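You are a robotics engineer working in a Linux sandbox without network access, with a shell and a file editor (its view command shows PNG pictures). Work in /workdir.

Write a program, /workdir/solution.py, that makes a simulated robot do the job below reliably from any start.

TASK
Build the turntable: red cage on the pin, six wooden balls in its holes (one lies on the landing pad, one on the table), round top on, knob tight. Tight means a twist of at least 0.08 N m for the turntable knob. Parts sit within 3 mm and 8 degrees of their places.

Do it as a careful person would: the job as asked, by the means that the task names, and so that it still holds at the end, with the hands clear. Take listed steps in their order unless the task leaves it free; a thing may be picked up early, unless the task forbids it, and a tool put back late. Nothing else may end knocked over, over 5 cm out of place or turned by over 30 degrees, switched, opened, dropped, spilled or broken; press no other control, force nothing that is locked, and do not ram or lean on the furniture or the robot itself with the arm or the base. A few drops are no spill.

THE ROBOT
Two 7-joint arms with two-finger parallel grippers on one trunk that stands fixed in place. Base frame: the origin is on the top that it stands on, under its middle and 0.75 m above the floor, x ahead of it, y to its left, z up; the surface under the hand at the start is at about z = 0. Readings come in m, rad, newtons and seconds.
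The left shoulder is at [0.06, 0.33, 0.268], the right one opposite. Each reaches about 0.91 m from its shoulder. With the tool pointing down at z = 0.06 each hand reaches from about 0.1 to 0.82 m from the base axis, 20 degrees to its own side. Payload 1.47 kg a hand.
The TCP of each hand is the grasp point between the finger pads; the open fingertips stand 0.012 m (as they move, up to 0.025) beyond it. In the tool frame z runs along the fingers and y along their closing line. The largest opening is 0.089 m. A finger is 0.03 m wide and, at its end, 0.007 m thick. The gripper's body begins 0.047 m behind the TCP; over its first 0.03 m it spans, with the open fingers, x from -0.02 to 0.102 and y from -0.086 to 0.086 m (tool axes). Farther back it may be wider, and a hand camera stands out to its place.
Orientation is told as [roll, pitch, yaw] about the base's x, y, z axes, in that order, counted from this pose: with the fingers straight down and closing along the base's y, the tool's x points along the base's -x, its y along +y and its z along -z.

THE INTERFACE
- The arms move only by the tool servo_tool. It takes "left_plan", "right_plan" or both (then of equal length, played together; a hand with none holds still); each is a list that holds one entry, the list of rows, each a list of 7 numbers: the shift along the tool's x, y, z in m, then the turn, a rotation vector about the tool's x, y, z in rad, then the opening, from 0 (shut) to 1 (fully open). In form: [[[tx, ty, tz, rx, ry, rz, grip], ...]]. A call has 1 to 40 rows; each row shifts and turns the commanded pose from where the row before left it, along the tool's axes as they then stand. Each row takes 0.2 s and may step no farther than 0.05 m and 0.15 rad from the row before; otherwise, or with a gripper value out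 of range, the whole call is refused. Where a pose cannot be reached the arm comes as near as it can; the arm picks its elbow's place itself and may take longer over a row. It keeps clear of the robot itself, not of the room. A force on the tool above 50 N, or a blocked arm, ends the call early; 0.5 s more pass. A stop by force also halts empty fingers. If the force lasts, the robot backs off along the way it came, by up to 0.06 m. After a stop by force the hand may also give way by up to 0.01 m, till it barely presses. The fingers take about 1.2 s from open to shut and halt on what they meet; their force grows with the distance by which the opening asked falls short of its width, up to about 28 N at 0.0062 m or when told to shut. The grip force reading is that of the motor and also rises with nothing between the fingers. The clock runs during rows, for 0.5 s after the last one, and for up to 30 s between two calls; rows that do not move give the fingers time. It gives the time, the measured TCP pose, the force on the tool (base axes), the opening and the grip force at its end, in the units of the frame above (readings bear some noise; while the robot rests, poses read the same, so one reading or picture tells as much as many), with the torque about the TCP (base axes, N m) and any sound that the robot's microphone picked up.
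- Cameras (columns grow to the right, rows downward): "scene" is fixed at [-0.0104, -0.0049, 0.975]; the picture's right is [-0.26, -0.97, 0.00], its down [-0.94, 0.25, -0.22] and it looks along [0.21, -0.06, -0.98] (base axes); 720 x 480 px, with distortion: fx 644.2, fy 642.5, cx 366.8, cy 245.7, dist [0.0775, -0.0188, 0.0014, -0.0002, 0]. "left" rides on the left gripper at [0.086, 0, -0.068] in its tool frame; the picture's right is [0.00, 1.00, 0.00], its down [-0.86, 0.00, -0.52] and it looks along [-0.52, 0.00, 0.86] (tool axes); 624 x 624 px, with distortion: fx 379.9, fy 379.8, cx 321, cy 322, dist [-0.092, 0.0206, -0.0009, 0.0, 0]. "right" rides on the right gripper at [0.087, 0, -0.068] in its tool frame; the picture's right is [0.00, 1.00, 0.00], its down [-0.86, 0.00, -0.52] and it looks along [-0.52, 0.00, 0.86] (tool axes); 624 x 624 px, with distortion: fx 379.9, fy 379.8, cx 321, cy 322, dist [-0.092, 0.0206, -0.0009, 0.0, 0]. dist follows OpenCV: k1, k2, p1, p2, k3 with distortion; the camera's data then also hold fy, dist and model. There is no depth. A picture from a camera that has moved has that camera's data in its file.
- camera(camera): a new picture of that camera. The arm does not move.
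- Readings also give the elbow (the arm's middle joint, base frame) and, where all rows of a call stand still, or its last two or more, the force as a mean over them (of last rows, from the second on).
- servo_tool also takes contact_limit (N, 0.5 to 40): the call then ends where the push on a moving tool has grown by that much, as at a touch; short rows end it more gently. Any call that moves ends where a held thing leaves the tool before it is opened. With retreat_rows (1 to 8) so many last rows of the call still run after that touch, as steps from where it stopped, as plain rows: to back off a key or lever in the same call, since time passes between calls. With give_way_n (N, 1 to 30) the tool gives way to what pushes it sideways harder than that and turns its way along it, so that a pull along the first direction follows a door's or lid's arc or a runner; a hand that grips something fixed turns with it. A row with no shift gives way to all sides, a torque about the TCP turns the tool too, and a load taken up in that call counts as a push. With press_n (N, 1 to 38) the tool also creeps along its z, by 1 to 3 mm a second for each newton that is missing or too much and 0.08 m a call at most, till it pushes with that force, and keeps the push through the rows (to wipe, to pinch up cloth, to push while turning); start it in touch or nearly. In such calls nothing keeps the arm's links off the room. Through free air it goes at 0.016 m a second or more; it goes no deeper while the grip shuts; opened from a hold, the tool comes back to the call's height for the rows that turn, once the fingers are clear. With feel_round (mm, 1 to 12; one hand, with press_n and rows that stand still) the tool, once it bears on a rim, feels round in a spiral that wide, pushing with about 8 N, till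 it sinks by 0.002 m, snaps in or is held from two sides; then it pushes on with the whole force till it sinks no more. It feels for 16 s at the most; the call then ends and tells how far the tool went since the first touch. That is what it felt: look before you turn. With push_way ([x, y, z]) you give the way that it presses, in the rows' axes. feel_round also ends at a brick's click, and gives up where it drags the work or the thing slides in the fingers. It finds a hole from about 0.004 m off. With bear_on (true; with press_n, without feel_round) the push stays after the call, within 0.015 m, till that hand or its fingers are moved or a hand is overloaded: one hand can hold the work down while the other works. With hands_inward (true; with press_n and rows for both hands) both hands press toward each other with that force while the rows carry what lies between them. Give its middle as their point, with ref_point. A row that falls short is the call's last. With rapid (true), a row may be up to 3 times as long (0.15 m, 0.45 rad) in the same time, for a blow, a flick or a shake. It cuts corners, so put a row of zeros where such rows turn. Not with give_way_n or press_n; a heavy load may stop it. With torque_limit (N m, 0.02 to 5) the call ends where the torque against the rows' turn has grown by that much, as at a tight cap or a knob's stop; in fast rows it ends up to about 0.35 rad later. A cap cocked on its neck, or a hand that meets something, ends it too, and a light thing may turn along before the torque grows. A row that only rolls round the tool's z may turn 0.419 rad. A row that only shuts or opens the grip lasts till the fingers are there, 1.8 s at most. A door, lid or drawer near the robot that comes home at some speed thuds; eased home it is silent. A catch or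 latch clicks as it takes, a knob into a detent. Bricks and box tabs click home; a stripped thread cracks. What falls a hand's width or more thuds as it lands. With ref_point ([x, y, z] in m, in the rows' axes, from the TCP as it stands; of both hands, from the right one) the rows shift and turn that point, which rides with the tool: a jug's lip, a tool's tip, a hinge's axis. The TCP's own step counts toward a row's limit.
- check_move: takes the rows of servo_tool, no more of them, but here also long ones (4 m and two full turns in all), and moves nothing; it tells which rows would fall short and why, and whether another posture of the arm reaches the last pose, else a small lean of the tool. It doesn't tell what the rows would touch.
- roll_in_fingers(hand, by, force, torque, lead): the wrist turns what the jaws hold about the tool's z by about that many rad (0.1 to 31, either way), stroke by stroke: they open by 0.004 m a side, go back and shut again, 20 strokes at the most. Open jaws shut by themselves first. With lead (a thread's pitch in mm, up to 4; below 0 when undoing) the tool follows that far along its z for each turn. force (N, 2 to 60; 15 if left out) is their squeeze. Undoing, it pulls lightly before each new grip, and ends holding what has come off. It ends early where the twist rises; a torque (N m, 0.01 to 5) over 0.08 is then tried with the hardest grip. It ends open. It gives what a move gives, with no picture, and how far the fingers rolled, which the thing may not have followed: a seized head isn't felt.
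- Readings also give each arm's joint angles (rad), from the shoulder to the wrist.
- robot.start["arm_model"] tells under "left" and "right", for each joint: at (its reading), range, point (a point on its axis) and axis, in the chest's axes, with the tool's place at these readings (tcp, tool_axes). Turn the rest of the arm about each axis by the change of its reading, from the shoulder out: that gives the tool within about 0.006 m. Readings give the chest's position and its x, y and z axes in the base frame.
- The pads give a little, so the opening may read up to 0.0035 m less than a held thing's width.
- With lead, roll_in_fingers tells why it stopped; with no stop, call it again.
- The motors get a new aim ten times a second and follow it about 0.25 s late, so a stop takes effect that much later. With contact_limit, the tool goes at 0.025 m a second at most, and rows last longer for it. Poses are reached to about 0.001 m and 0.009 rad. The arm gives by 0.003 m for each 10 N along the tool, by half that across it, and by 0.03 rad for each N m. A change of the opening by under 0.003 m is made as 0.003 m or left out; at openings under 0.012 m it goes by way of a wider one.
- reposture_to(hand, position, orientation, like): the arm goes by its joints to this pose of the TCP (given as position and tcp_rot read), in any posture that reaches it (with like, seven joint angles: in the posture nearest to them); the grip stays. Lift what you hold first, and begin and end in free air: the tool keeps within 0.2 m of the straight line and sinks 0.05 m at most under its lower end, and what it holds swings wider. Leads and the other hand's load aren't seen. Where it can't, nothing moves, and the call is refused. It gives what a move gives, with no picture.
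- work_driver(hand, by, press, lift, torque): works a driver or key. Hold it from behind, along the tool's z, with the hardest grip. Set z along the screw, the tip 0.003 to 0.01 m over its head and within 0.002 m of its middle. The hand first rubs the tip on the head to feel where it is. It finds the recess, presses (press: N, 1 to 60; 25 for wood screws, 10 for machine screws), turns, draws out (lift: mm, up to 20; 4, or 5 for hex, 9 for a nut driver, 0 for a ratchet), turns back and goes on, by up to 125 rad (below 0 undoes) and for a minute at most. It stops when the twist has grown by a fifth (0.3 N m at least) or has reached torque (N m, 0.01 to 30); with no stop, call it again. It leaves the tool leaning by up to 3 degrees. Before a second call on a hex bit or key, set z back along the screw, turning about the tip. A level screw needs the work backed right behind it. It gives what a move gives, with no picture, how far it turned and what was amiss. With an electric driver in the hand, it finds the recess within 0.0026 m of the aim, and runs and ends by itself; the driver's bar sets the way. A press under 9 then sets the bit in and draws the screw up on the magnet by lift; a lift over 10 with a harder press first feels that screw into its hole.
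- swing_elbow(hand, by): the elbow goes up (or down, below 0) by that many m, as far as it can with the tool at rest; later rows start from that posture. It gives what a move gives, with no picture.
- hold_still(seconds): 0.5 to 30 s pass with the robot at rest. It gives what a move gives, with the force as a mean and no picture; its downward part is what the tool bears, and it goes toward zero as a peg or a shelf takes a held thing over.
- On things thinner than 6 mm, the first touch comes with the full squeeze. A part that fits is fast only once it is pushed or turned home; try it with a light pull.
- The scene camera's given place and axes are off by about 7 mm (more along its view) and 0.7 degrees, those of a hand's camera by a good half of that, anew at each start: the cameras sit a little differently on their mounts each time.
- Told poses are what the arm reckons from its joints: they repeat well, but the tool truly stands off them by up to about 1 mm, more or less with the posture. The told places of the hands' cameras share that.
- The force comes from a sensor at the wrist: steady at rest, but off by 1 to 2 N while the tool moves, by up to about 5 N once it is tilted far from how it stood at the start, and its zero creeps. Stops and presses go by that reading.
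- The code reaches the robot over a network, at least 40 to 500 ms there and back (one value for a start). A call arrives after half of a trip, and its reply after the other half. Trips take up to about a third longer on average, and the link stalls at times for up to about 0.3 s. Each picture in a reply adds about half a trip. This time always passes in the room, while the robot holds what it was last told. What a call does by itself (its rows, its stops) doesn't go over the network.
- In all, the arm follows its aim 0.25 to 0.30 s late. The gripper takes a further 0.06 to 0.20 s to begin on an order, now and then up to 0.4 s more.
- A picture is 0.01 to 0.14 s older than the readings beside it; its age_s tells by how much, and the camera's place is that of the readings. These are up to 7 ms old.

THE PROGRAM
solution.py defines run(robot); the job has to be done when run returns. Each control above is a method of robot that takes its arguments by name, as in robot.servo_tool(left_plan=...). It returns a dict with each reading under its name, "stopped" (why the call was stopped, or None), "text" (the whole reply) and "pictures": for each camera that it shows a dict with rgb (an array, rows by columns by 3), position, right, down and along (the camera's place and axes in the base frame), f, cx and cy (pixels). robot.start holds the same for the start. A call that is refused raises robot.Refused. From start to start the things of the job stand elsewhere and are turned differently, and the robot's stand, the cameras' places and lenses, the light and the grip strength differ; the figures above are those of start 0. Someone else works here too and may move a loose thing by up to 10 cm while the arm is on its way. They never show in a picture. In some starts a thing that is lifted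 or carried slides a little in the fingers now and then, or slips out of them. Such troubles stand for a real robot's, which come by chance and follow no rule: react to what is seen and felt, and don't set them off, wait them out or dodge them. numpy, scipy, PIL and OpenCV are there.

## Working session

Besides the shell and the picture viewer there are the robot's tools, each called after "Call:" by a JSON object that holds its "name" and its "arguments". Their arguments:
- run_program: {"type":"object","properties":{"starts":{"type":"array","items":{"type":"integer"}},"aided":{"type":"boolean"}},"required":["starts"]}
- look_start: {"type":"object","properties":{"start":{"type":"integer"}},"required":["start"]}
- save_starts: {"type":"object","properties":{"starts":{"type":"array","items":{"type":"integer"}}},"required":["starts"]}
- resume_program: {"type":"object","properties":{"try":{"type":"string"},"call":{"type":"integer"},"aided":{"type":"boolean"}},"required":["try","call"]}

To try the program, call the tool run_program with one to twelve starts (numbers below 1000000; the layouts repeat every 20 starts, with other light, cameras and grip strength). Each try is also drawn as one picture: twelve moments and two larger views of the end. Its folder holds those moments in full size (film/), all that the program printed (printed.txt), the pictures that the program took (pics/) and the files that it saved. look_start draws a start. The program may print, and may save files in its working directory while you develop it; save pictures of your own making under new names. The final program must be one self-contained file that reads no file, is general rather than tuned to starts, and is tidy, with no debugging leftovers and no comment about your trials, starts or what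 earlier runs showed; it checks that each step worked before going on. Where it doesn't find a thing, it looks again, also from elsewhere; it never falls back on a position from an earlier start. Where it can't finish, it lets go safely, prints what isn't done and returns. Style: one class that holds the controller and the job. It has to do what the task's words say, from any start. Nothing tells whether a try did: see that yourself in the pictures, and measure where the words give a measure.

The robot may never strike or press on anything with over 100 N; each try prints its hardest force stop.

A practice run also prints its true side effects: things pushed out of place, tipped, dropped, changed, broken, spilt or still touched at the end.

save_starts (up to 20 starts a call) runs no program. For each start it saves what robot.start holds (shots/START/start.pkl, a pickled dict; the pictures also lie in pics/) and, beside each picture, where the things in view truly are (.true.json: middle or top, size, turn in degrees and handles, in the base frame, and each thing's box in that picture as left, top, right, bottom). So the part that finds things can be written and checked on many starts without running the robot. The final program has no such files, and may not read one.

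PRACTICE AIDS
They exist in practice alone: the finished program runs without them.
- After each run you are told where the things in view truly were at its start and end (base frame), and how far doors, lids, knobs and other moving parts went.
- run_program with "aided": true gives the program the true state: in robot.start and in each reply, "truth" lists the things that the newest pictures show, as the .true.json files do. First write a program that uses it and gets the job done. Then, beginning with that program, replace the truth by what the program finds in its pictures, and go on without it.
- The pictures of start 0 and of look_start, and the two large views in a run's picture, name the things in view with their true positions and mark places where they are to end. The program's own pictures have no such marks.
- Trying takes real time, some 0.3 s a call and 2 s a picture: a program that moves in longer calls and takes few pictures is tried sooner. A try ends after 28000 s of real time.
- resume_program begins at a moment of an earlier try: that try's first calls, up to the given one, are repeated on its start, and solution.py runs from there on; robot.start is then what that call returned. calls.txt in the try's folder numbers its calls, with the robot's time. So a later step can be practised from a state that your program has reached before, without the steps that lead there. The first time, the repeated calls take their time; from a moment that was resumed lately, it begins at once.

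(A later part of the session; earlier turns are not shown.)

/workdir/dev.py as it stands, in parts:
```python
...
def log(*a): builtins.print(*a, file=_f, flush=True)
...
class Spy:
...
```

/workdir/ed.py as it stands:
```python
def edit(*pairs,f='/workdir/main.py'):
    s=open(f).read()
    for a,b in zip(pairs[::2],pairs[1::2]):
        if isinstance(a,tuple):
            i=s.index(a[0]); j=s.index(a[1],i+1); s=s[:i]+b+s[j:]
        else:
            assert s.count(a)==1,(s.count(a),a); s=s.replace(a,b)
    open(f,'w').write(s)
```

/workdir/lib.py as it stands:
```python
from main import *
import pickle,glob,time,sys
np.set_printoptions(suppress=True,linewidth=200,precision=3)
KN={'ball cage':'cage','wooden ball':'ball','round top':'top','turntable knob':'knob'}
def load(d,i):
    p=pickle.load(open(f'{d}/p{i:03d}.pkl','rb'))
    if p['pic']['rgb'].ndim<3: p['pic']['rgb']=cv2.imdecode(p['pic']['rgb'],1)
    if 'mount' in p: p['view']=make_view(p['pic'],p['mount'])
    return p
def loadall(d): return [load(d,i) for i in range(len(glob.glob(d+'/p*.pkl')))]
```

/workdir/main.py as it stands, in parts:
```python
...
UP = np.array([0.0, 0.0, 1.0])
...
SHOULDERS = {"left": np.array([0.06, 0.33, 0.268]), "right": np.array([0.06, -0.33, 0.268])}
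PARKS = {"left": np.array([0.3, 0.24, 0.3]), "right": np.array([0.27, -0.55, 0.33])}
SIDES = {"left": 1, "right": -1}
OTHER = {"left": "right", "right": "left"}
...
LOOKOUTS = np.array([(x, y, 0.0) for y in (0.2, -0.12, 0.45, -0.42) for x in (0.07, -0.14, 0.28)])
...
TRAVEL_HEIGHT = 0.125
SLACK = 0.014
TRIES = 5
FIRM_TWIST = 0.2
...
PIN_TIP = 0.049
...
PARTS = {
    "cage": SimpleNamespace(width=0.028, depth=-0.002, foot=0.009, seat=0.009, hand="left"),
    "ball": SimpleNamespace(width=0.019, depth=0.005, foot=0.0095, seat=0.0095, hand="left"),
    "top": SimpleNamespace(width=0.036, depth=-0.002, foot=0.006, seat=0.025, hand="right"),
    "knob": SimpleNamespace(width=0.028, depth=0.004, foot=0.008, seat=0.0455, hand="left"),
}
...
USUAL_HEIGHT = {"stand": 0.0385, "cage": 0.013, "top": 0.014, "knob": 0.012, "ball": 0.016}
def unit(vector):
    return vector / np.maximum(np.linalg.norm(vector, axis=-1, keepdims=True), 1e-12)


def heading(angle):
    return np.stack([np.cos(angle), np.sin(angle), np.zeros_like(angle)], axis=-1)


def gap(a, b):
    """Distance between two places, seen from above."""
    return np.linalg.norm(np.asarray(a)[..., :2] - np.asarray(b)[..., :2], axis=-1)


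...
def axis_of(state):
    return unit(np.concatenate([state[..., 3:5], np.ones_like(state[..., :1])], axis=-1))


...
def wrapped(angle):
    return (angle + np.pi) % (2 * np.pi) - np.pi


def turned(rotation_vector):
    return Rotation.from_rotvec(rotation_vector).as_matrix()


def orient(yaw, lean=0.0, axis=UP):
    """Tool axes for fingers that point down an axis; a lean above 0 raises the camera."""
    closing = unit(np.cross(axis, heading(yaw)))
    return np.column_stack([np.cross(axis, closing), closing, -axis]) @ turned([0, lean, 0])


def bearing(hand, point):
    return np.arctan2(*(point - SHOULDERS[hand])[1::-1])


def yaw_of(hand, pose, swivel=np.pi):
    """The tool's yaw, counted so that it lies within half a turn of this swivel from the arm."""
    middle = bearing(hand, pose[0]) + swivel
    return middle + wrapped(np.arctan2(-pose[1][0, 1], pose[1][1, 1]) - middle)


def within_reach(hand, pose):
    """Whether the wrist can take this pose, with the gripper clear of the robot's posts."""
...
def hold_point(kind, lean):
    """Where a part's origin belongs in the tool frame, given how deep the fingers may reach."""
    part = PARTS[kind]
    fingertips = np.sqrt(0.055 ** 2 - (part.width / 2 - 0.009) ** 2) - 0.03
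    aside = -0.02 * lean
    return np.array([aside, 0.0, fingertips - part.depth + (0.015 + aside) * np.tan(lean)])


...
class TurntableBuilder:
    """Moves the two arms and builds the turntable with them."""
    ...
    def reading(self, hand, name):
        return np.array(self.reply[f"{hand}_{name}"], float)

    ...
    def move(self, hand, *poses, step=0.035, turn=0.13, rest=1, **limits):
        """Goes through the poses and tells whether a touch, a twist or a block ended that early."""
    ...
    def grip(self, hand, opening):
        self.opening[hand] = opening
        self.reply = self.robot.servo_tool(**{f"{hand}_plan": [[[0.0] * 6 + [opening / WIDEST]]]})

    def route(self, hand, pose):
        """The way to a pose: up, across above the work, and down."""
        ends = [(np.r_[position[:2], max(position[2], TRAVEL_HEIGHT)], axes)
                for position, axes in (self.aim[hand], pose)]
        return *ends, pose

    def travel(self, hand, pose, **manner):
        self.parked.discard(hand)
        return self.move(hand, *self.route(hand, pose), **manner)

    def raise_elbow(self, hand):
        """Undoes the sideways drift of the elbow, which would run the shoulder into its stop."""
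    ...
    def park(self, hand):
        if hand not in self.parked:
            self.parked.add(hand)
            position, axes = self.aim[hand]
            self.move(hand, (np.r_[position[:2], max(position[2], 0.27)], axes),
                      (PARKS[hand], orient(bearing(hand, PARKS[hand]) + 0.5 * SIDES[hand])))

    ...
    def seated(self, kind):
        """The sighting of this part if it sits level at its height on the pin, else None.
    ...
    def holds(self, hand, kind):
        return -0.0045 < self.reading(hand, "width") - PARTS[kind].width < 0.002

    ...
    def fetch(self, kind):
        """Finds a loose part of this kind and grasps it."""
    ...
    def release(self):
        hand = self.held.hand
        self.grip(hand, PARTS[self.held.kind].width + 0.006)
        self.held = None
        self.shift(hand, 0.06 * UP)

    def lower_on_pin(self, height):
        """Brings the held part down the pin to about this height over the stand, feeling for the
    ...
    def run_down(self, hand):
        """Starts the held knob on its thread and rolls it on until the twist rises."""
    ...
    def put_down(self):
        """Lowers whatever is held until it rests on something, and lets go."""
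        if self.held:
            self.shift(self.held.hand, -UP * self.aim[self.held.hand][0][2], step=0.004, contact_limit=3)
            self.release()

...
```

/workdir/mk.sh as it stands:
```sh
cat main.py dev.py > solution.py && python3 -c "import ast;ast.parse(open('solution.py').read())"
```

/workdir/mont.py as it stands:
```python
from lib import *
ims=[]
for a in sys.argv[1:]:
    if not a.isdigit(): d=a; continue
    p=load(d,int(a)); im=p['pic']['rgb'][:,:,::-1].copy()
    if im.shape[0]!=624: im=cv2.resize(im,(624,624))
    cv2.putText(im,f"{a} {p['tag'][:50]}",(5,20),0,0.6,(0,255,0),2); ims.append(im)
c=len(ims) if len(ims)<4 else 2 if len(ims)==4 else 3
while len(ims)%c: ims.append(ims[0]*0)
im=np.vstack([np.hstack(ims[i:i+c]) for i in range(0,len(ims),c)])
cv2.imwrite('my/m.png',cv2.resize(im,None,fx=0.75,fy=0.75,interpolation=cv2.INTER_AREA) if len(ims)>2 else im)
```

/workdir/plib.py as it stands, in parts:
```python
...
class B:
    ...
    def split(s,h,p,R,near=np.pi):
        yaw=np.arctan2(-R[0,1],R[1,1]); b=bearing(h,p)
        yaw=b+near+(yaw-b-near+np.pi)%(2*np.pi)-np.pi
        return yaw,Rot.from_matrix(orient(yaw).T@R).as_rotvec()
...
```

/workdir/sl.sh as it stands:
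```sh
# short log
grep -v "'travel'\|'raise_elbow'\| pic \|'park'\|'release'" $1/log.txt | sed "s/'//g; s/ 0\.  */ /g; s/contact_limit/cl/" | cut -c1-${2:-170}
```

Call:
{"name": "run_program", "arguments": {"starts": [19], "aided": true}}

```text
start 19: the program ran to its end; ended at 376 s after 280 calls; force stops 0; side effects: none; picture: runs/011_start19/film.png
truly, at the start (base frame, m): ball cage middle [0.21, -0.002, 0.013], turned -78.0 degrees; wooden ball middle [0.162, -0.092, 0.014], turned -90.0 degrees; wooden ball middle [0.162, -0.136, 0.014], turned -90.0 degrees; wooden ball middle [0.21, -0.092, 0.014], turned 90.0 degrees; wooden ball middle [0.21, -0.136, 0.014], turned 90.0 degrees; wooden ball middle [0.404, -0.074, 0.028], turned -89.0 degrees; wooden ball middle [0.227, 0.145, 0.01], turned 76.0 degrees; round top middle [0.232, -0.435, 0.017], turned 110.0 degrees; turntable knob middle [0.284, -0.118, 0.012], turned -172.0 degrees; black banana plug middle [0.493, 0.158, 0.114], turned -55.0 degrees; red banana plug middle [0.512, 0.171, 0.114], turned -55.0 degrees; green signal wire middle [0.551, 0.139, 0.097]; short black jumper wire middle [0.543, 0.08, 0.06]; green signal wire middle [0.537, 0.145, 0.088]; right arrow key middle [0.346, 0.152, 0.104], slid to -0.0 (shut 0.0, open 0.002); short white jumper wire middle [0.541, 0.078, 0.048]
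truly, at the end (base frame, m): ball cage middle [0.209, -0.241, 0.047], turned -68.0 degrees; wooden ball middle [0.196, -0.209, 0.048], turned -146.0 degrees; wooden ball middle [0.174, -0.236, 0.048], turned -98.0 degrees; wooden ball middle [0.21, -0.092, 0.014], turned 90.0 degrees; wooden ball middle [0.222, -0.272, 0.048], turned 41.0 degrees; wooden ball middle [0.243, -0.245, 0.048], turned -98.0 degrees; wooden ball middle [0.231, -0.213, 0.048], turned 131.0 degrees; round top middle [0.232, -0.435, 0.017], turned 110.0 degrees; turntable knob middle [0.284, -0.118, 0.012], turned -172.0 degrees; turntable stand middle [0.21, -0.24, 0.045], turned -90.0 degrees; ball board middle [0.21, -0.2, 0.007], turned -90.0 degrees; blue ball middle [0.208, -0.645, 0.019], turned 90.0 degrees; cardboard ball run middle [0.49, -0.3, 0.105], turned -89.0 degrees; green ball middle [0.189, -0.637, 0.019], turned 90.0 degrees; red ball middle [0.2, -0.663, 0.019], turned 90.0 degrees; yellow ball middle [0.182, -0.655, 0.019], turned -90.0 degrees
truly, parts that move: right arrow key slides from 0 (shut) to 2 (open) mm: -0 at the start, -0 to -0 on the way, -0 at the end; M key slides from 0 (shut) to 2 (open) mm: -0 at the start, -0 to -0 on the way, -0 at the end; N key slides from 0 (shut) to 2 (open) mm: -0 at the start, -0 to -0 on the way, -0 at the end; comma key slides from 0 (shut) to 2 (open) mm: -0 at the start, -0 to -0 on the way, -0 at the end; space key slides from 0 (shut) to 2 (open) mm: -0 at the start, -0 to -0 on the way, -0 at the end; B key slides from 0 (shut) to 2 (open) mm: -0 at the start, -0 to -0 on the way, -0 at the end; J key slides from 0 (shut) to 2 (open) mm: -0 at the start, -0 to -0 on the way, -0 at the end; K key slides from 0 (shut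) to 2 (open) mm: -0 at the start, -0 to -0 on the way, -0 at the end
Not done: six balls in the cage, top on, knob tight (the cage is no longer seen on the pin).
```

```bash
cd /workdir; sh sl.sh runs/011_start19 230 | grep -v "grasp, fetch\|SPOT\|drop_in, load" | tail -130
```

```text
#86 CHECKFAIL choose<look<spot<seated<load_balls left hand would fall short: row 2, 3, 4 (row 2: the arm would meet the other arm; short by 0.017 m and 0.14 rad; no clear posture reaches the last pose from here)
     SEEN cage 0.2 [ 0.21   -0.241   0.0474 -0.0005  0.0039 -0.1421] 0.79 err [ 1.  -0.   0.4] tilt 0
   SEATED cage True [ 0.2103 -0.2407  0.0393] [-0.1421  0.9051  1.9522  2.9994  4.0466  5.0938]
     SEEN ball 0.38 [ 0.2446 -0.2474  0.0436  0.      ] 0.71 err [  34.6 -111.4   29.6] tilt 166
     SEEN ball 0.38 [ 0.2314 -0.214   0.0451  0.      ] 0.61 err [ 21.4 -78.   31.1] tilt 166
     SEEN ball 0.38 [ 0.1967 -0.209   0.0455  0.      ] 0.60 err [-13.3 -73.   31.5] tilt 166
     SEEN ball 0.38 [ 0.1746 -0.2376  0.0435  0.      ] 0.59 err [  12.6 -101.6   29.5] tilt 79
     SEEN ball 0.38 [ 0.4058 -0.075   0.0291  0.      ] 0.47 err [ 1.8 -1.   1.1] tilt 61
     SEEN ball 0.38 [ 0.1628 -0.1365  0.0156  0.      ] 0.40 err [ 0.8 -0.5  1.6] tilt 79
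     SEEN ball 0.38 [ 0.2218 -0.2796  0.0347  0.      ] 0.40 err [  11.8 -143.6   20.7] tilt 166
     SEEN ball 0.38 [0.2283 0.1445 0.0111 0.     ] 0.39 err [ 1.3 -0.5  1.1] tilt 98
     SEEN ball 0.38 [ 0.2108 -0.1365  0.0154  0.      ] 0.39 err [ 0.8 -0.5  1.4] tilt 166
     SEEN ball 0.38 [ 0.1628 -0.0925  0.0156  0.      ] 0.39 err [ 0.8 -0.5  1.6] tilt 101
     SEEN ball 0.38 [ 0.2108 -0.0924  0.0158  0.      ] 0.35 err [ 0.8 -0.4  1.8] tilt 114
     SEEN ball 0.38 [ 0.4269 -0.0411  0.0215  0.      ] 0.31 err [22.9 32.9 -6.5] tilt 61
     SEEN ball 0.38 [ 0.188  -0.2694  0.0458  0.      ] 0.31 err [ -22.  -133.4   31.8] tilt 166
     SEEN ball 0.25 [ 0.4053 -0.0744  0.0299  0.      ] 0.63 err [ 1.3 -0.4  1.9] tilt 61
   PLAN left ball (cost 3.19, yaw 0.00, (np.float64(0.0),))
   GRASP ball True
      TRUTH wooden ball [0.244, -0.245, 0.074] -97.0 60
   HELD ball slid [-1.2  0.1  1.2] [ -0.] err [ 2.  -0.6  0.6] tilt 60
#114 CHECKFAIL choose<look<spot<seated<load_balls left hand would fall short: row 2, 3 (row 2: the arm would meet the other arm; short by 0.006 m and 0.035 rad; no clear posture reaches the last pose from here; it does with the to
      TRUTH wooden ball [0.243, -0.245, 0.048] -97.0 60
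#118 CHECKFAIL choose<look<spot<seated<load_balls left hand would fall short: row 2, 3 (row 2: the arm would meet the other arm; short by 0.04 m and 0.105 rad; no clear posture reaches the last pose from here; it does with the too
#119 CHECKFAIL choose<look<spot<seated<load_balls left hand would fall short: row 3, 4 (row 3: the arm would meet the other arm; short by 0.016 m and 0.209 rad; no clear posture reaches the last pose from here; it does with the to
#120 CHECKFAIL choose<look<spot<seated<load_balls left hand would fall short: row 3, 4, 5 (row 3: the arm would meet the other arm; short by 0.026 m and 0.384 rad; another posture of the arm reaches the last pose)
#121 CHECKFAIL choose<look<spot<seated<load_balls left hand would fall short: row 3, 4 (row 3: the arm would meet the other arm; short by 0.02 m and 0.332 rad; no clear posture reaches the last pose from here; it does with the too
#122 CHECKFAIL choose<look<spot<seated<load_balls left hand would fall short: row 2, 3, 4 (row 2: the arm would meet the other arm; short by 0.006 m and 0.07 rad; no clear posture reaches the last pose from here; it does with the 
#123 CHECKFAIL choose<look<spot<seated<load_balls left hand would fall short: row 2, 3, 4 (row 2: the arm would meet the other arm; short by 0.017 m and 0.14 rad; no clear posture reaches the last pose from here)
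     SEEN cage 0.2 [ 0.21   -0.2409  0.0474 -0.002   0.0039 -0.1404] 0.75 err [1.  0.1 0.4] tilt 0
   SEATED cage True [ 0.2103 -0.2407  0.0393] [0.9068 1.954  3.0012 4.0484 5.0956]
     SEEN ball 0.25 [ 0.2112 -0.1363  0.0151  0.      ] 0.58 err [ 1.2 -0.3  1.1] tilt 166
     SEEN ball 0.25 [ 0.2113 -0.0922  0.0148  0.      ] 0.58 err [ 1.3 -0.2  0.8] tilt 114
     SEEN ball 0.25 [ 0.1972 -0.2088  0.0465  0.      ] 0.56 err [-45.8  36.2  -1.5] tilt 60
     SEEN ball 0.25 [ 0.1755 -0.2361  0.0465  0.      ] 0.51 err [-67.5   8.9  -1.5] tilt 60
     SEEN ball 0.25 [ 0.2327 -0.214   0.0446  0.      ] 0.50 err [-10.3  31.   -3.4] tilt 60
     SEEN ball 0.25 [ 0.1632 -0.0922  0.0152  0.      ] 0.49 err [ 1.2 -0.2  1.2] tilt 101
     SEEN ball 0.25 [ 0.1631 -0.1362  0.0163  0.      ] 0.47 err [ 1.1 -0.2  2.3] tilt 79
   PLAN left ball (cost 0.03, yaw 0.00, (np.float64(0.0),))
   GRASP ball True
      TRUTH wooden ball [0.174, -0.236, 0.074] -98.0 79
   HELD ball slid [-0.4  0.5  1.1] [0. 0.] err [2.  0.4 0.4] tilt 79
#146 CHECKFAIL choose<look<spot<seated<load_balls left hand would fall short: row 2, 3 (row 2: the arm would meet the other arm; short by 0.059 m and 0.332 rad; no clear posture reaches the last pose from here; it does with the to
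      TRUTH wooden ball [0.174, -0.236, 0.048] -98.0 79
#150 CHECKFAIL choose<look<spot<seated<load_balls left hand would fall short: row 2, 3 (row 2: the arm would meet the other arm; short by 0.038 m and 0.105 rad; no clear posture reaches the last pose from here; it does with the to
#151 CHECKFAIL choose<look<spot<seated<load_balls left hand would fall short: row 3, 4 (row 3: the arm would meet the other arm; short by 0.016 m and 0.209 rad; no clear posture reaches the last pose from here; it does with the to
#152 CHECKFAIL choose<look<spot<seated<load_balls left hand would fall short: row 3, 4, 5 (row 3: the arm would meet the other arm; short by 0.026 m and 0.384 rad; another posture of the arm reaches the last pose)
#153 CHECKFAIL choose<look<spot<seated<load_balls left hand would fall short: row 3, 4 (row 3: the arm would meet the other arm; short by 0.02 m and 0.332 rad; no clear posture reaches the last pose from here; it does with the too
#154 CHECKFAIL choose<look<spot<seated<load_balls left hand would fall short: row 2, 3, 4 (row 2: the arm would meet the other arm; short by 0.005 m and 0.07 rad; no clear posture reaches the last pose from here; it does with the 
#155 CHECKFAIL choose<look<spot<seated<load_balls left hand would fall short: row 2, 3, 4 (row 2: the arm would meet the other arm; short by 0.016 m and 0.122 rad; no clear posture reaches the last pose from here)
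     SEEN cage 0.2 [ 0.2099 -0.2412  0.0477 -0.0027  0.0041 -0.1395] 0.72 err [ 0.9 -0.2  0.7] tilt 0
   SEATED cage True [ 0.2102 -0.2408  0.0393] [0.9077 1.9548 4.0492 5.0964]
     SEEN ball 0.25 [ 0.2441 -0.2451  0.0486  0.      ] 0.82 err [ 1.1 -0.1  0.6] tilt 60
     SEEN ball 0.25 [ 0.1752 -0.2364  0.0489  0.      ] 0.76 err [ 1.2 -0.4  0.9] tilt 79
     SEEN ball 0.25 [ 0.2316 -0.2138  0.0485  0.      ] 0.67 err [-11.4  31.2   0.5] tilt 60
     SEEN ball 0.25 [ 0.1885 -0.2686  0.0476  0.      ] 0.60 err [ 14.5 -32.6  -0.4] tilt 79
     SEEN ball 0.25 [ 0.1971 -0.209   0.0494  0.      ] 0.58 err [23.1 27.   1.4] tilt 79
     SEEN ball 0.25 [ 0.2229 -0.2736  0.048   0.      ] 0.38 err [-20.1 -28.6   ] tilt 60
     SEEN ball 0.25 [0.2285 0.145  0.0105 0.     ] 0.60 err [ 1.5 -0.   0.5] tilt 98
   PLAN left ball (cost 0.00, yaw 0.00, (np.float64(0.0),))
   GRASP ball True
      TRUTH wooden ball [0.232, -0.214, 0.074] 128.0 97
   HELD ball slid [ 0.6 -0.6  1.1] [0. 0.] err [ 0.7  0.4 -0. ] tilt 97
#183 CHECKFAIL choose<look<spot<seated<load_balls left hand would fall short: row 4, 5 (row 4: the arm would meet the other arm; short by 0.007 m and 0.14 rad; no clear posture reaches the last pose from here; it does with the too
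#184 CHECKFAIL choose<look<spot<seated<load_balls left hand would fall short: row 4, 5 (row 4: the arm would meet the other arm; short by 0.016 m and 0.244 rad; no clear posture reaches the last pose from here; it does with the to
      TRUTH wooden ball [0.231, -0.213, 0.048] 131.0 92
#189 CHECKFAIL choose<look<spot<seated<load_balls left hand would fall short: row 2, 3 (row 2: the arm would meet the other arm; short by 0.038 m and 0.105 rad; no clear posture reaches the last pose from here; it does with the to
#190 CHECKFAIL choose<look<spot<seated<load_balls left hand would fall short: row 3, 4 (row 3: the arm would meet the other arm; short by 0.016 m and 0.209 rad; no clear posture reaches the last pose from here; it does with the to
#191 CHECKFAIL choose<look<spot<seated<load_balls left hand would fall short: row 3, 4, 5 (row 3: the arm would meet the other arm; short by 0.026 m and 0.384 rad; another posture of the arm reaches the last pose)
#192 CHECKFAIL choose<look<spot<seated<load_balls left hand would fall short: row 3, 4 (row 3: the arm would meet the other arm; short by 0.02 m and 0.332 rad; no clear posture reaches the last pose from here; it does with the too
#193 CHECKFAIL choose<look<spot<seated<load_balls left hand would fall short: row 2, 3, 4 (row 2: the arm would meet the other arm; short by 0.006 m and 0.07 rad; no clear posture reaches the last pose from here; it does with the 
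#194 CHECKFAIL choose<look<spot<seated<load_balls left hand would fall short: row 2, 3, 4 (row 2: the arm would meet the other arm; short by 0.017 m and 0.14 rad; no clear posture reaches the last pose from here)
     SEEN cage 0.2 [ 0.2099 -0.2409  0.0476  0.0005  0.0049 -0.1406] 0.70 err [0.9 0.1 0.6] tilt 0
   SEATED cage True [ 0.2102 -0.2408  0.0393] [1.9538 4.0482 5.0954]
     SEEN ball 0.25 [ 0.1754 -0.2366  0.0486  0.      ] 0.75 err [ 1.4 -0.6  0.6] tilt 79
     SEEN ball 0.25 [ 0.2326 -0.2134  0.0478  0.      ] 0.60 err [ 1.6 -0.4 -0.2] tilt 92
     SEEN ball 0.25 [ 0.1971 -0.2079  0.0481  0.      ] 0.59 err [-33.9   5.1   0.1] tilt 92
     SEEN ball 0.25 [ 0.211  -0.1365  0.0158  0.      ] 0.54 err [ 1.  -0.5  1.8] tilt 166
     SEEN ball 0.25 [ 0.163  -0.0925  0.0155  0.      ] 0.53 err [ 1.  -0.5  1.5] tilt 101
     SEEN ball 0.25 [ 0.211  -0.0925  0.0155  0.      ] 0.53 err [ 1.  -0.5  1.5] tilt 114
   PLAN left ball (cost 0.12, yaw 0.00, (np.float64(0.0),))
   GRASP ball True
      TRUTH wooden ball [0.222, -0.273, 0.074] 36.0 166
   HELD ball slid [-0.6  0.7  0.4] [ -0.] err [ 2.1 -0.7  0.2] tilt 166
#216 CHECKFAIL choose<look<spot<seated<load_balls left hand would fall short: row 4, 5 (row 4: the arm would meet the other arm; short by 0.004 m and 0.052 rad; no clear posture reaches the last pose from here; it does with the to
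      TRUTH wooden ball [0.222, -0.272, 0.048] 41.0 159
#220 CHECKFAIL choose<look<spot<seated<load_balls left hand would fall short: row 2, 3 (row 2: the arm would meet the other arm; short by 0.038 m and 0.105 rad; no clear posture reaches the last pose from here; it does with the to
#221 CHECKFAIL choose<look<spot<seated<load_balls left hand would fall short: row 3, 4 (row 3: the arm would meet the other arm; short by 0.016 m and 0.209 rad; no clear posture reaches the last pose from here; it does with the to
#222 CHECKFAIL choose<look<spot<seated<load_balls left hand would fall short: row 3, 4, 5 (row 3: the arm would meet the other arm; short by 0.026 m and 0.384 rad; another posture of the arm reaches the last pose)
#223 CHECKFAIL choose<look<spot<seated<load_balls left hand would fall short: row 3, 4 (row 3: the arm would meet the other arm; short by 0.02 m and 0.332 rad; no clear posture reaches the last pose from here; it does with the too
#224 CHECKFAIL choose<look<spot<seated<load_balls left hand would fall short: row 2, 3, 4 (row 2: the arm would meet the other arm; short by 0.005 m and 0.07 rad; no clear posture reaches the last pose from here; it does with the 
#225 CHECKFAIL choose<look<spot<seated<load_balls left hand would fall short: row 2, 3, 4 (row 2: the arm would meet the other arm; short by 0.016 m and 0.122 rad; no clear posture reaches the last pose from here)
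     SEEN cage 0.2 [ 0.2099 -0.2409  0.0474  0.0018  0.0035 -0.1402] 0.66 err [0.9 0.1 0.4] tilt 0
   SEATED cage True [ 0.2102 -0.2408  0.0393] [1.9542 4.0486]
     SEEN ball 0.25 [ 0.2107 -0.0921  0.0162  0.      ] 0.54 err [ 0.7 -0.1  2.2] tilt 114
     SEEN ball 0.25 [ 0.1628 -0.0921  0.0174  0.      ] 0.43 err [ 0.8 -0.1  3.4] tilt 101
   PLAN left ball (cost 0.00, yaw 0.00, (np.float64(0.0),))
   GRASP ball True
      TRUTH wooden ball [0.197, -0.207, 0.074] -144.0 101
   HELD ball slid [0.  0.2 1. ] [ -0.] err [ 0.8 -1.2  1.2] tilt 101
      TRUTH wooden ball [0.196, -0.209, 0.048] -146.0 104
#250 CHECKFAIL choose<look<spot<seated<load_balls left hand would fall short: row 2, 3 (row 2: the arm would meet the other arm; short by 0.063 m and 0.314 rad; no clear posture reaches the last pose from here; it does with the to
#251 CHECKFAIL choose<look<spot<seated<load_balls left hand would fall short: row 3, 4 (row 3: the arm would meet the other arm; short by 0.015 m and 0.227 rad; no clear posture reaches the last pose from here; it does with the to
#252 CHECKFAIL choose<look<spot<seated<load_balls left hand would fall short: row 2, 3, 4 (row 2: the arm would meet the other arm; short by 0.036 m and 0.471 rad; another posture of the arm reaches the last pose)
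#253 CHECKFAIL choose<look<spot<seated<load_balls left hand would fall short: row 4, 5 (row 4: the arm would meet the other arm; short by 0.018 m and 0.384 rad; no clear posture reaches the last pose from here; it does with the to
#254 CHECKFAIL choose<look<spot<seated<load_balls left hand would fall short: row 3, 4, 5 (row 3: the arm would meet the other arm; short by 0.015 m and 0.227 rad; no clear posture reaches the last pose from here; it does with the
#255 CHECKFAIL choose<look<spot<seated<load_balls left hand would fall short: row 3, 4, 5 (row 3: the arm would meet the other arm; short by 0.033 m and 0.314 rad; no clear posture reaches the last pose from here)
#256 CHECKFAIL choose<look<spot<seated<load_balls left hand would fall short: row 2, 3, 4, 5, 6, 7 (row 2: the arm would meet the other arm; short by 0.01 m and 0.471 rad; another posture of the arm reaches the last pose)
#257 CHECKFAIL choose<look<spot<seated<load_balls left hand would fall short: row 2, 3, 4, 5, 6, 7, 8, 9, 10, 11 (row 2: the arm would meet the other arm; short by 0.005 m and 0.471 rad; another posture of the arm reaches the last
#258 CHECKFAIL choose<look<spot<seated<load_balls left hand would fall short: row 2, 3, 4, 5, 6, 7, 8, 9, 10 (row 2: the arm would meet the other arm; short by 0.001 m and 0.471 rad; another posture of the arm reaches the last pos
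#259 CHECKFAIL choose<look<spot<seated<load_balls left hand would fall short: row 2, 3, 4, 5, 6, 7, 8, 9, 10, 11 (row 2: the arm would meet the other arm; short by 0.005 m and 0.454 rad; another posture of the arm reaches the last
#260 CHECKFAIL choose<look<spot<seated<load_balls left hand would fall short: row 2, 3, 4, 5, 6, 7, 8, 9 (row 2: the arm would meet the other arm; short by 0.002 m and 0.489 rad; another posture of the arm reaches the last pose)
#261 CHECKFAIL choose<look<spot<seated<load_balls left hand would fall short: row 2, 3, 4, 5, 6, 7, 8, 9 (row 2: the arm would meet the other arm; short by 0.003 m and 0.471 rad; another posture of the arm reaches the last pose)
#262 CHECKFAIL choose<look<spot<seated<load_balls left hand would fall short: row 2, 3, 4, 5, 6, 7, 8, 9, 10 (row 2: the arm would meet the other arm; short by 0.007 m and 0.436 rad; another posture of the arm reaches the last pos
   SEATED cage False [ 0.2102 -0.2408  0.0393] 
#266 CHECKFAIL choose<look<spot<seated<load_balls left hand would fall short: row 2, 3 (row 2: the arm would meet the other arm; short by 0.063 m and 0.314 rad; no clear posture reaches the last pose from here; it does with the to
#267 CHECKFAIL choose<look<spot<seated<load_balls left hand would fall short: row 3, 4 (row 3: the arm would meet the other arm; short by 0.014 m and 0.227 rad; no clear posture reaches the last pose from here; it does with the to
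#268 CHECKFAIL choose<look<spot<seated<load_balls left hand would fall short: row 2, 3, 4 (row 2: the arm would meet the other arm; short by 0.036 m and 0.471 rad; another posture of the arm reaches the last pose)
#269 CHECKFAIL choose<look<spot<seated<load_balls left hand would fall short: row 4, 5 (row 4: the arm would meet the other arm; short by 0.018 m and 0.384 rad; no clear posture reaches the last pose from here; it does with the to
#270 CHECKFAIL choose<look<spot<seated<load_balls left hand would fall short: row 3, 4, 5 (row 3: the arm would meet the other arm; short by 0.015 m and 0.227 rad; no clear posture reaches the last pose from here; it does with the
#271 CHECKFAIL choose<look<spot<seated<load_balls left hand would fall short: row 2, 3, 4, 5 (row 2: the arm would meet the other arm; short by 0.035 m and 0.332 rad; no clear posture reaches the last pose from here)
#272 CHECKFAIL choose<look<spot<seated<load_balls left hand would fall short: row 2, 3, 4, 5, 6, 7 (row 2: the arm would meet the other arm; short by 0.01 m and 0.471 rad; another posture of the arm reaches the last pose)
#273 CHECKFAIL choose<look<spot<seated<load_balls left hand would fall short: row 2, 3, 4, 5, 6, 7, 8, 9, 10, 11 (row 2: the arm would meet the other arm; short by 0.005 m and 0.471 rad; another posture of the arm reaches the last
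#274 CHECKFAIL choose<look<spot<seated<load_balls left hand would fall short: row 2, 3, 4, 5, 6, 7, 8, 9, 10 (row 2: the arm would meet the other arm; short by 0.001 m and 0.471 rad; another posture of the arm reaches the last pos
#275 CHECKFAIL choose<look<spot<seated<load_balls left hand would fall short: row 2, 3, 4, 5, 6, 7, 8, 9, 10, 11 (row 2: the arm would meet the other arm; short by 0.005 m and 0.454 rad; another posture of the arm reaches the last
#276 CHECKFAIL choose<look<spot<seated<load_balls left hand would fall short: row 2, 3, 4, 5, 6, 7, 8, 9 (row 2: the arm would meet the other arm; short by 0.002 m and 0.489 rad; another posture of the arm reaches the last pose)
#277 CHECKFAIL choose<look<spot<seated<load_balls left hand would fall short: row 2, 3, 4, 5, 6, 7, 8, 9 (row 2: the arm would meet the other arm; short by 0.003 m and 0.471 rad; another posture of the arm reaches the last pose)
#278 CHECKFAIL choose<look<spot<seated<load_balls left hand would fall short: row 2, 3, 4, 5, 6, 7, 8, 9, 10 (row 2: the arm would meet the other arm; short by 0.007 m and 0.436 rad; another posture of the arm reaches the last pos
   SEATED cage False [ 0.2102 -0.2408  0.0393] 
END cpu 25.224904596 pics 54 calls 279
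```

```bash
cd /workdir && cat main.py dev.py > solution.py && cat >> solution.py <<'EOF'
def run(robot):
    spy=Spy(robot); b=spy.b=TurntableBuilder(spy); h='left'
    b.park('left'); b.park('right')
    st=np.array([0.21,-0.24,0.105])
    b.travel(h,(np.array([0.26,-0.1,0.15]),orient(0.5)))
    for name,p,rep in [('std',PARKS['right'],False),('planar',PARKS['right'],True),('-1.3',np.array([0.14,-0.62,0.33]),True),('-1.8',np.array([-0.01,-0.62,0.33]),True),('-0.5 far',np.array([0.42,-0.53,0.4]),True)]:
        b.travel('right',(p,orient(bearing('right',p)-0.5)))
        if rep: b.raise_elbow('right'); b.raise_elbow('right')
        log(name,b.reply['right_joint angles'])
        for yaw in (-0.2,0.15,0.5,0.85,1.2):
            goal=st-heading(np.array(0.54))*0.06
            rows=b.rows(h,[(b.aim[h][0],orient(yaw)),(st+heading(np.array(0.54))*0.06,orient(yaw)),(goal,orient(yaw))],0.5,1)
            t=robot.check_move(left_plan=[rows])['text']; log('   ',yaw,t[t.find('('):][:90].replace('\n',' '))
        spy.camera(camera='scene')
EOF
```

```text
(no output)
```

Call:
{"name": "run_program", "arguments": {"starts": [19], "aided": true}}

```text
start 19: the program ran to its end; ended at 42 s after 46 calls; force stops 0; side effects: none; picture: runs/012_start19/film.png
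truly, at the start (base frame, m): ball cage middle [0.21, -0.002, 0.013], turned -78.0 degrees; wooden ball middle [0.162, -0.092, 0.014], turned -90.0 degrees; wooden ball middle [0.162, -0.136, 0.014], turned -90.0 degrees; wooden ball middle [0.21, -0.092, 0.014], turned 90.0 degrees; wooden ball middle [0.21, -0.136, 0.014], turned 90.0 degrees; wooden ball middle [0.404, -0.074, 0.028], turned -89.0 degrees; wooden ball middle [0.227, 0.145, 0.01], turned 76.0 degrees; round top middle [0.232, -0.435, 0.017], turned 110.0 degrees; turntable knob middle [0.284, -0.118, 0.012], turned -172.0 degrees; black banana plug middle [0.493, 0.158, 0.114], turned -55.0 degrees; red banana plug middle [0.512, 0.171, 0.114], turned -55.0 degrees; green signal wire middle [0.551, 0.139, 0.097]; short black jumper wire middle [0.543, 0.08, 0.06]; green signal wire middle [0.537, 0.145, 0.088]; right arrow key middle [0.346, 0.152, 0.104], slid to -0.0 (shut 0.0, open 0.002); short white jumper wire middle [0.541, 0.078, 0.048]
truly, at the end (base frame, m): ball cage middle [0.21, -0.002, 0.013], turned -78.0 degrees; wooden ball middle [0.162, -0.136, 0.014], turned -90.0 degrees; wooden ball middle [0.21, -0.092, 0.014], turned 90.0 degrees; wooden ball middle [0.21, -0.136, 0.014], turned 90.0 degrees; wooden ball middle [0.404, -0.074, 0.028], turned -89.0 degrees; round top middle [0.232, -0.435, 0.017], turned 110.0 degrees; turntable knob middle [0.284, -0.118, 0.012], turned -172.0 degrees; ball board middle [0.21, -0.2, 0.007], turned -90.0 degrees; turntable stand middle [0.21, -0.24, 0.045], turned -90.0 degrees; right arrow key middle [0.346, 0.152, 0.104], slid to -0.0 (shut 0.0, open 0.002); down arrow key middle [0.334, 0.169, 0.104], slid to -0.0 (shut 0.0,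 open 0.002); right shift key middle [0.358, 0.175, 0.104], slid to -0.0 (shut 0.0, open 0.002); up arrow key middle [0.323, 0.186, 0.104], slid to -0.0 (shut 0.0, open 0.002); carrying handle middle [0.277, 0.192, 0.043], turned to 0.0 degrees (shut 0.0, open 90.0); enter key middle [0.379, 0.185, 0.104], slid to -0.0 (shut 0.0, open 0.002); apostrophe key middle [0.363, 0.207, 0.104], slid to -0.0 (shut 0.0, open 0.002)
truly, parts that move: right arrow key slides from 0 (shut) to 2 (open) mm: -0 at the start, -0 to -0 on the way, -0 at the end; M key slides from 0 (shut) to 2 (open) mm: -0 at the start, -0 to -0 on the way, -0 at the end; N key slides from 0 (shut) to 2 (open) mm: -0 at the start, -0 to -0 on the way, -0 at the end; comma key slides from 0 (shut) to 2 (open) mm: -0 at the start, -0 to -0 on the way, -0 at the end; space key slides from 0 (shut) to 2 (open) mm: -0 at the start, -0 to -0 on the way, -0 at the end; B key slides from 0 (shut) to 2 (open) mm: -0 at the start, -0 to -0 on the way, -0 at the end; J key slides from 0 (shut) to 2 (open) mm: -0 at the start, -0 to -0 on the way, -0 at the end; K key slides from 0 (shut) to 2 (open) mm: -0 at the start, -0 to -0 on the way, -0 at the end
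```

```bash
cd /workdir && grep -v "^#\|TRUTH" runs/012_start19/log.txt; python3 mont.py runs/012_start19 0 1 2 3 4
```

```text
std [0.546, -1.07, -0.756, 2.222, -0.66, 1.787, -1.881]
    -0.2 (row 3: the arm would meet the robot's body; short by 0.004 m and 0.0 rad; no clear postur
    0.15 (row 3: the arm would meet the other arm; short by 0.051 m and 0.0 rad; no clear posture r
    0.5 (row 3: the arm would meet the other arm; short by 0.064 m and 0.0 rad; no clear posture r
    0.85 (row 3: the arm would meet the other arm; short by 0.059 m and 0.0 rad; no clear posture r
    1.2 (row 3: the arm would meet the other arm; short by 0.016 m and 0.0 rad; no clear posture r
planar [0.274, -0.88, -0.679, 2.25, -0.508, 1.635, -2.073]
    -0.2 (row 3: the arm would meet the robot's body; short by 0.004 m and 0.0 rad; no clear postur
    0.15 (row 3: the arm would meet the other arm; short by 0.048 m and 0.0 rad; no clear posture r
    0.5 (row 3: the arm would meet the other arm; short by 0.062 m and 0.0 rad; no clear posture r
    0.85 (row 3: the arm would meet the other arm; short by 0.059 m and 0.0 rad; no clear posture r
    1.2 (row 3: the arm would meet the other arm; short by 0.019 m and 0.0 rad; no clear posture r
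-1.3 [0.429, -1.391, -0.717, 2.18, -0.852, 2.1, -1.592]
    -0.2 (row 3: the arm would meet the robot's body; short by 0.004 m and 0.0 rad; no clear postur
    0.15 (row 3: the arm would meet the other arm; short by 0.05 m and 0.0 rad; no clear posture re
    0.5 (row 3: the arm would meet the other arm; short by 0.064 m and 0.0 rad; no clear posture r
    0.85 (row 3: the arm would meet the other arm; short by 0.059 m and 0.0 rad; no clear posture r
    1.2 (row 3: the arm would meet the other arm; short by 0.018 m and 0.0 rad; no clear posture r
-1.8 [-0.077, -1.395, -0.716, 2.182, -0.845, 2.103, -1.587]
    -0.2 (row 3: the arm would meet the other arm; short by 0.007 m and 0.0 rad; no clear posture r
    0.15 (row 3: the arm would meet the other arm; short by 0.044 m and 0.0 rad; no clear posture r
    0.5 (row 3: the arm would meet the other arm; short by 0.061 m and 0.0 rad; no clear posture r
    0.85 (row 3: the arm would meet the other arm; short by 0.058 m and 0.0 rad; no clear posture r
    1.2 (row 3: the arm would meet the other arm; short by 0.02 m and 0.0 rad; no clear posture re
-0.5 far [-0.007, -0.222, -0.426, 1.758, -0.093, 1.585, -2.555]
    -0.2 (row 3: the arm would meet the other arm; short by 0.005 m and 0.0 rad; no clear posture r
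    0.15 (row 3: the arm would meet the other arm; short by 0.045 m and 0.0 rad; no clear posture r
    0.5 (row 3: the arm would meet the other arm; short by 0.061 m and 0.0 rad; no clear posture r
    0.85 (row 3: the arm would meet the other arm; short by 0.058 m and 0.0 rad; no clear posture r
    1.2 (row 3: the arm would meet the other arm; short by 0.02 m and 0.0 rad; no clear posture re
```

View /workdir/my/m.png

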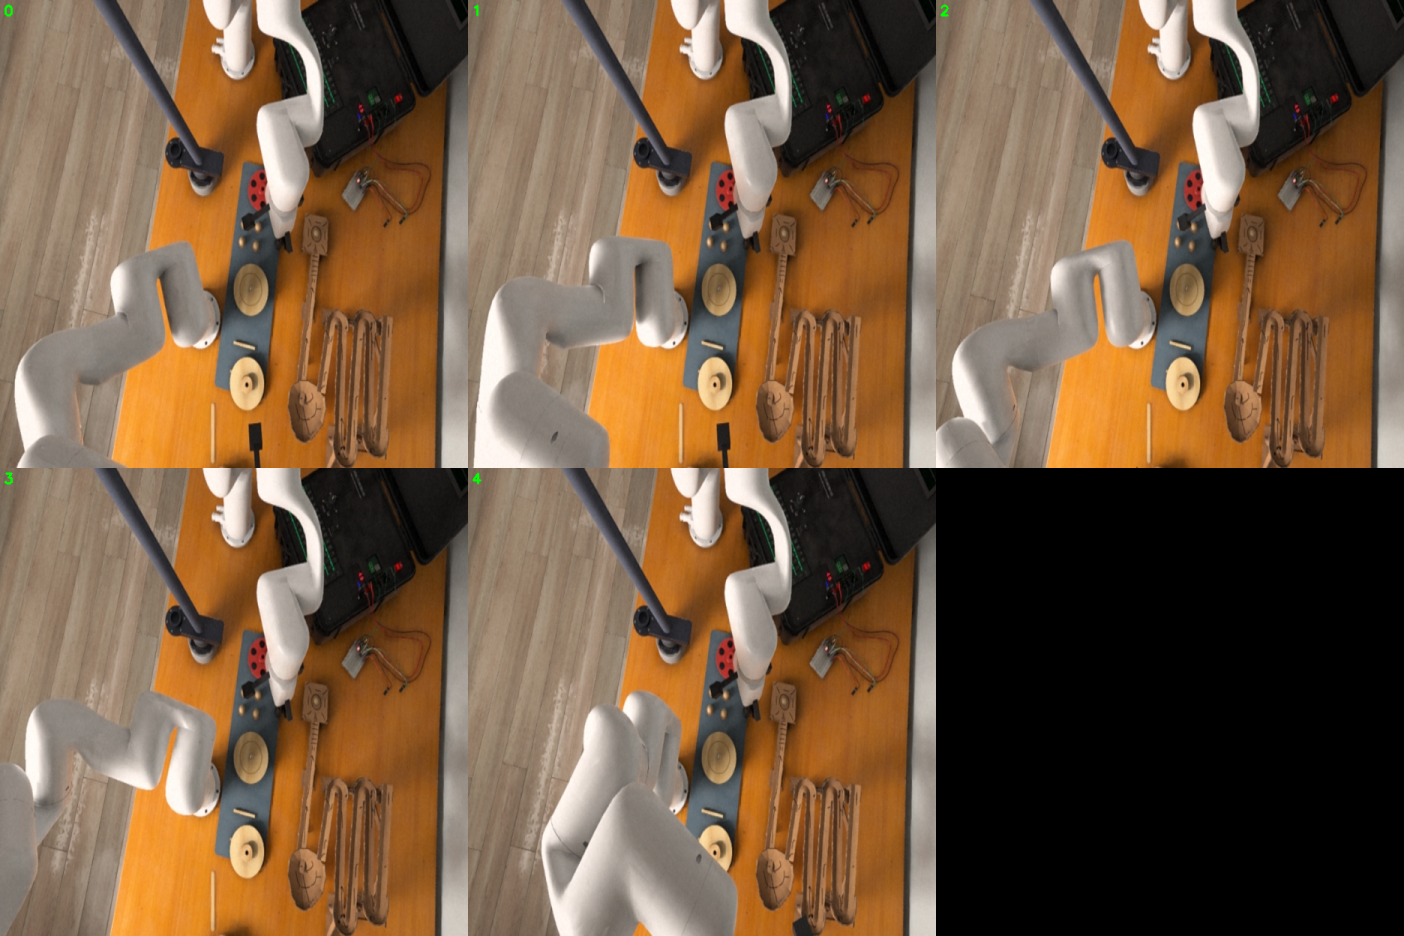

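```bash
cd /workdir && python3 - <<'EOF'
from ed import edit
edit('POSTS).min() > 0.065)','POSTS).min() > 0.085)',
('    def route(self','    def travel('),'''    def route(self, hand, pose):
        """The way to a pose: up, across above the work, and down. A wide turn is made where the
        camera clears the other arm."""
        start, end = ((np.r_[position[:2], max(position[2], TRAVEL_HEIGHT)], axes)
                      for position, axes in (self.aim[hand], pose))
        post, middle = SHOULDERS[OTHER[hand]], (start[0] + end[0]) / 2
        if gap([start[0], end[0]], post).min() > 0.21 or abs(yaw_of(hand, start) - yaw_of(hand, end)) < 0.6:
            return start, end, pose
        middle += unit((middle - post) * [1, 1, 0]) * max(0.21 - gap(middle, post), 0)
        return start, (middle, start[1]), (middle, end[1]), end, pose

''',
'def spot(self, hand, kind, target, distance, reach, lean=0.22):','def spot(self, hand, kind, target, distance, reach, lean=0.22, yaw=0.0):',
'lean, 0.0, aside) for aside','lean, yaw, aside) for aside',
'seat, 0.2, 0.12, lean=-0.3):','seat, 0.2, 0.12, -0.3, bearing("left", seat) + 0.7):',
('LOOKOUTS =','CALIBRATION_VIEWS'),'''LOOKOUTS = np.array([(0.07, 0.2, 0), (0.07, -0.12, 0), (-0.14, 0.2, 0), (0.27, 0.2, 0),
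                     (-0.14, -0.12, 0), (0.27, -0.12, 0), (-0.04, 0.45, 0), (0.03, -0.42, 0)])
''',
('        lookouts = [self.stand[usual]','        while leads or'),'''        offsets = sorted(LOOKOUTS, key=lambda offset: gap(offset, [0.07, 0.2 * SIDES[usual]]))
        lookouts = [np.r_[self.stand[usual][:2] - nudge, USUAL_HEIGHT[kind]] + offset
                    for nudge in (0.0, 0.06) for offset in offsets]
''',
'PARTS[kind].seat + 0.004\n','PARTS[kind].seat + 0.006\n',
'''                axes = orient(yaw, lean, axis_of(seen.state))''','''                axes = orient(yaw, lean, axis)''',
'''        stand, options = self.stand[hand], []
        for lean in''','''        stand, options = self.stand[hand], []
        axis = axis_of(seen.state) if np.hypot(*seen.state[3:5]) > 0.025 else UP
        for lean in''',
'''        stand, part, options = self.stand[hand], PARTS[kind], []
''','''        stand, part, options = self.stand[hand], PARTS[kind], []
        best_yaw = self.sweep(hand)[0] if kind == "knob" else 0.0
''',
'options.append((0.3 * abs(yaw), (hover','options.append((0.3 * abs(wrapped(yaw - best_yaw)), (hover',
'''    def pin_poses(''','''    def sweep(self, hand):
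        """The longest run of yaws, clockwise, that the hand can take at the pin."""
        centre = self.stand[hand] + 0.07 * UP
        yaws = bearing(hand, centre) + np.arange(5.2, 0.8, -0.125)
        blocked = [i for i, yaw in enumerate(yaws) if not within_reach(hand, (centre, orient(yaw)))]
        return max(np.split(yaws, blocked), key=len)[1:]

    def pin_poses(''',
('    def run_down(','    def put_down('),'''    def run_down(self):
        """Turns the held knob down its thread, stroke by stroke, and tells whether it got tight."""
        hand, point = self.held.hand, self.held.point
        yaws = self.sweep(hand)
        for _ in range(24):
            knob = np.r_[self.stand[hand][:2], self.aim[hand][0][2] - point[2]]
            stroke = [(knob - orient(yaw) @ point, orient(yaw)) for yaw in yaws]
            resists = self.move(hand, *stroke, press_n=3, torque_limit=0.1)
            knob[2], point = self.aim[hand][0][2] - point[2], hold_point("knob", 0.0)
            self.grip(hand, PARTS["knob"].width + SLACK)
            centre = knob + UP * point
            self.move(hand, (centre, self.aim[hand][1]), (centre, orient(yaws[0])))
            if resists and self.tighten(hand):
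                return True
            self.grip(hand, PARTS["knob"].width - 0.004)
            if not self.holds(hand, "knob"):
                break
        return False

    def tighten(self, hand):
        """Grips the knob hard and turns it on in small steps. Tells whether it bore a firm twist."""
        unloaded = self.reading(hand, "ft_torque")[2]
        self.grip(hand, 0.0)
        for _ in range(14):
            position, axes = self.aim[hand]
            self.move(hand, (position, turned(-0.025 * UP) @ axes))
            if self.reading(hand, "ft_torque")[2] - unloaded > FIRM_TWIST:
                return True
        return False

    def fasten_knob(self):
        for _ in range(TRIES):
            self.fetch("knob")
            if self.lower_on_pin(PIN_TIP + 0.003):
                tight = self.run_down()
                self.release()
                if tight and self.seated("knob"):
                    return
        raise RuntimeError("the knob does not get tight")

''')
EOF
sh mk.sh
cat > sl.sh <<'EOF'
# short log
grep -v "'travel'\|'raise_elbow'\| pic \|'park'\|'release'" $1/log.txt | sed "s/'//g; s/ -\?0\.  */ /g; s/contact_limit/cl/; s/  */ /g; s/hand would fall short//; s/np.float64//" | cut -c1-${2:-170}
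EOF
```

```text
(no output)
```

Call:
{"name": "run_program", "arguments": {"starts": [19], "aided": true}}

```text
start 19: the program ran to its end; ended at 563 s after 302 calls; force stops 0; side effects: none; picture: runs/013_start19/film.png
truly, at the start (base frame, m): ball cage middle [0.21, -0.002, 0.013], turned -78.0 degrees; wooden ball middle [0.162, -0.092, 0.014], turned -90.0 degrees; wooden ball middle [0.162, -0.136, 0.014], turned -90.0 degrees; wooden ball middle [0.21, -0.092, 0.014], turned 90.0 degrees; wooden ball middle [0.21, -0.136, 0.014], turned 90.0 degrees; wooden ball middle [0.404, -0.074, 0.028], turned -89.0 degrees; wooden ball middle [0.227, 0.145, 0.01], turned 76.0 degrees; round top middle [0.232, -0.435, 0.017], turned 110.0 degrees; turntable knob middle [0.284, -0.118, 0.012], turned -172.0 degrees; black banana plug middle [0.493, 0.158, 0.114], turned -55.0 degrees; red banana plug middle [0.512, 0.171, 0.114], turned -55.0 degrees; green signal wire middle [0.551, 0.139, 0.097]; short black jumper wire middle [0.543, 0.08, 0.06]; green signal wire middle [0.537, 0.145, 0.088]; right arrow key middle [0.346, 0.152, 0.104], slid to -0.0 (shut 0.0, open 0.002); short white jumper wire middle [0.541, 0.078, 0.048]
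truly, at the end (base frame, m): ball cage middle [0.21, -0.24, 0.047], turned -78.0 degrees; wooden ball middle [0.218, -0.275, 0.048], turned 12.0 degrees; wooden ball middle [0.236, -0.217, 0.048], turned -78.0 degrees; wooden ball middle [0.185, -0.263, 0.048], turned -48.0 degrees; wooden ball middle [0.203, -0.205, 0.048], turned -161.0 degrees; wooden ball middle [0.243, -0.251, 0.048], turned -127.0 degrees; wooden ball middle [0.176, -0.229, 0.048], turned 144.0 degrees; round top middle [0.232, -0.435, 0.017], turned 109.0 degrees; turntable knob middle [0.284, -0.118, 0.012], turned -172.0 degrees; M key middle [0.311, 0.242, 0.104], slid to -0.0 (shut 0.0, open 0.002); N key middle [0.302, 0.256, 0.104], slid to -0.0 (shut 0.0, open 0.002); comma key middle [0.321, 0.228, 0.104], slid to -0.0 (shut 0.0, open 0.002); space key middle [0.275, 0.255, 0.104], slid to -0.0 (shut 0.0, open 0.002); B key middle [0.292, 0.269, 0.104], slid to -0.0 (shut 0.0, open 0.002); J key middle [0.325, 0.262, 0.104], slid to -0.0 (shut 0.0, open 0.002); K key middle [0.335, 0.248, 0.104], slid to -0.0 (shut 0.0, open 0.002)
truly, parts that move: right arrow key slides from 0 (shut) to 2 (open) mm: -0 at the start, -0 to -0 on the way, -0 at the end; M key slides from 0 (shut) to 2 (open) mm: -0 at the start, -0 to -0 on the way, -0 at the end; N key slides from 0 (shut) to 2 (open) mm: -0 at the start, -0 to -0 on the way, -0 at the end; comma key slides from 0 (shut) to 2 (open) mm: -0 at the start, -0 to -0 on the way, -0 at the end; space key slides from 0 (shut) to 2 (open) mm: -0 at the start, -0 to -0 on the way, -0 at the end; B key slides from 0 (shut) to 2 (open) mm: -0 at the start, -0 to -0 on the way, -0 at the end; J key slides from 0 (shut) to 2 (open) mm: -0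 at the start, -0 to -0 on the way, -0 at the end; K key slides from 0 (shut) to 2 (open) mm: -0 at the start, -0 to -0 on the way, -0 at the end
Not done: six balls in the cage, top on, knob tight (the cage is no longer seen on the pin).
```

```bash
cd /workdir; grep -c CHECKFAIL runs/013_start19/log.txt; sh sl.sh runs/013_start19 230 | sed -n '/SPOT top/,$p' | head -100
```

```text
26
```

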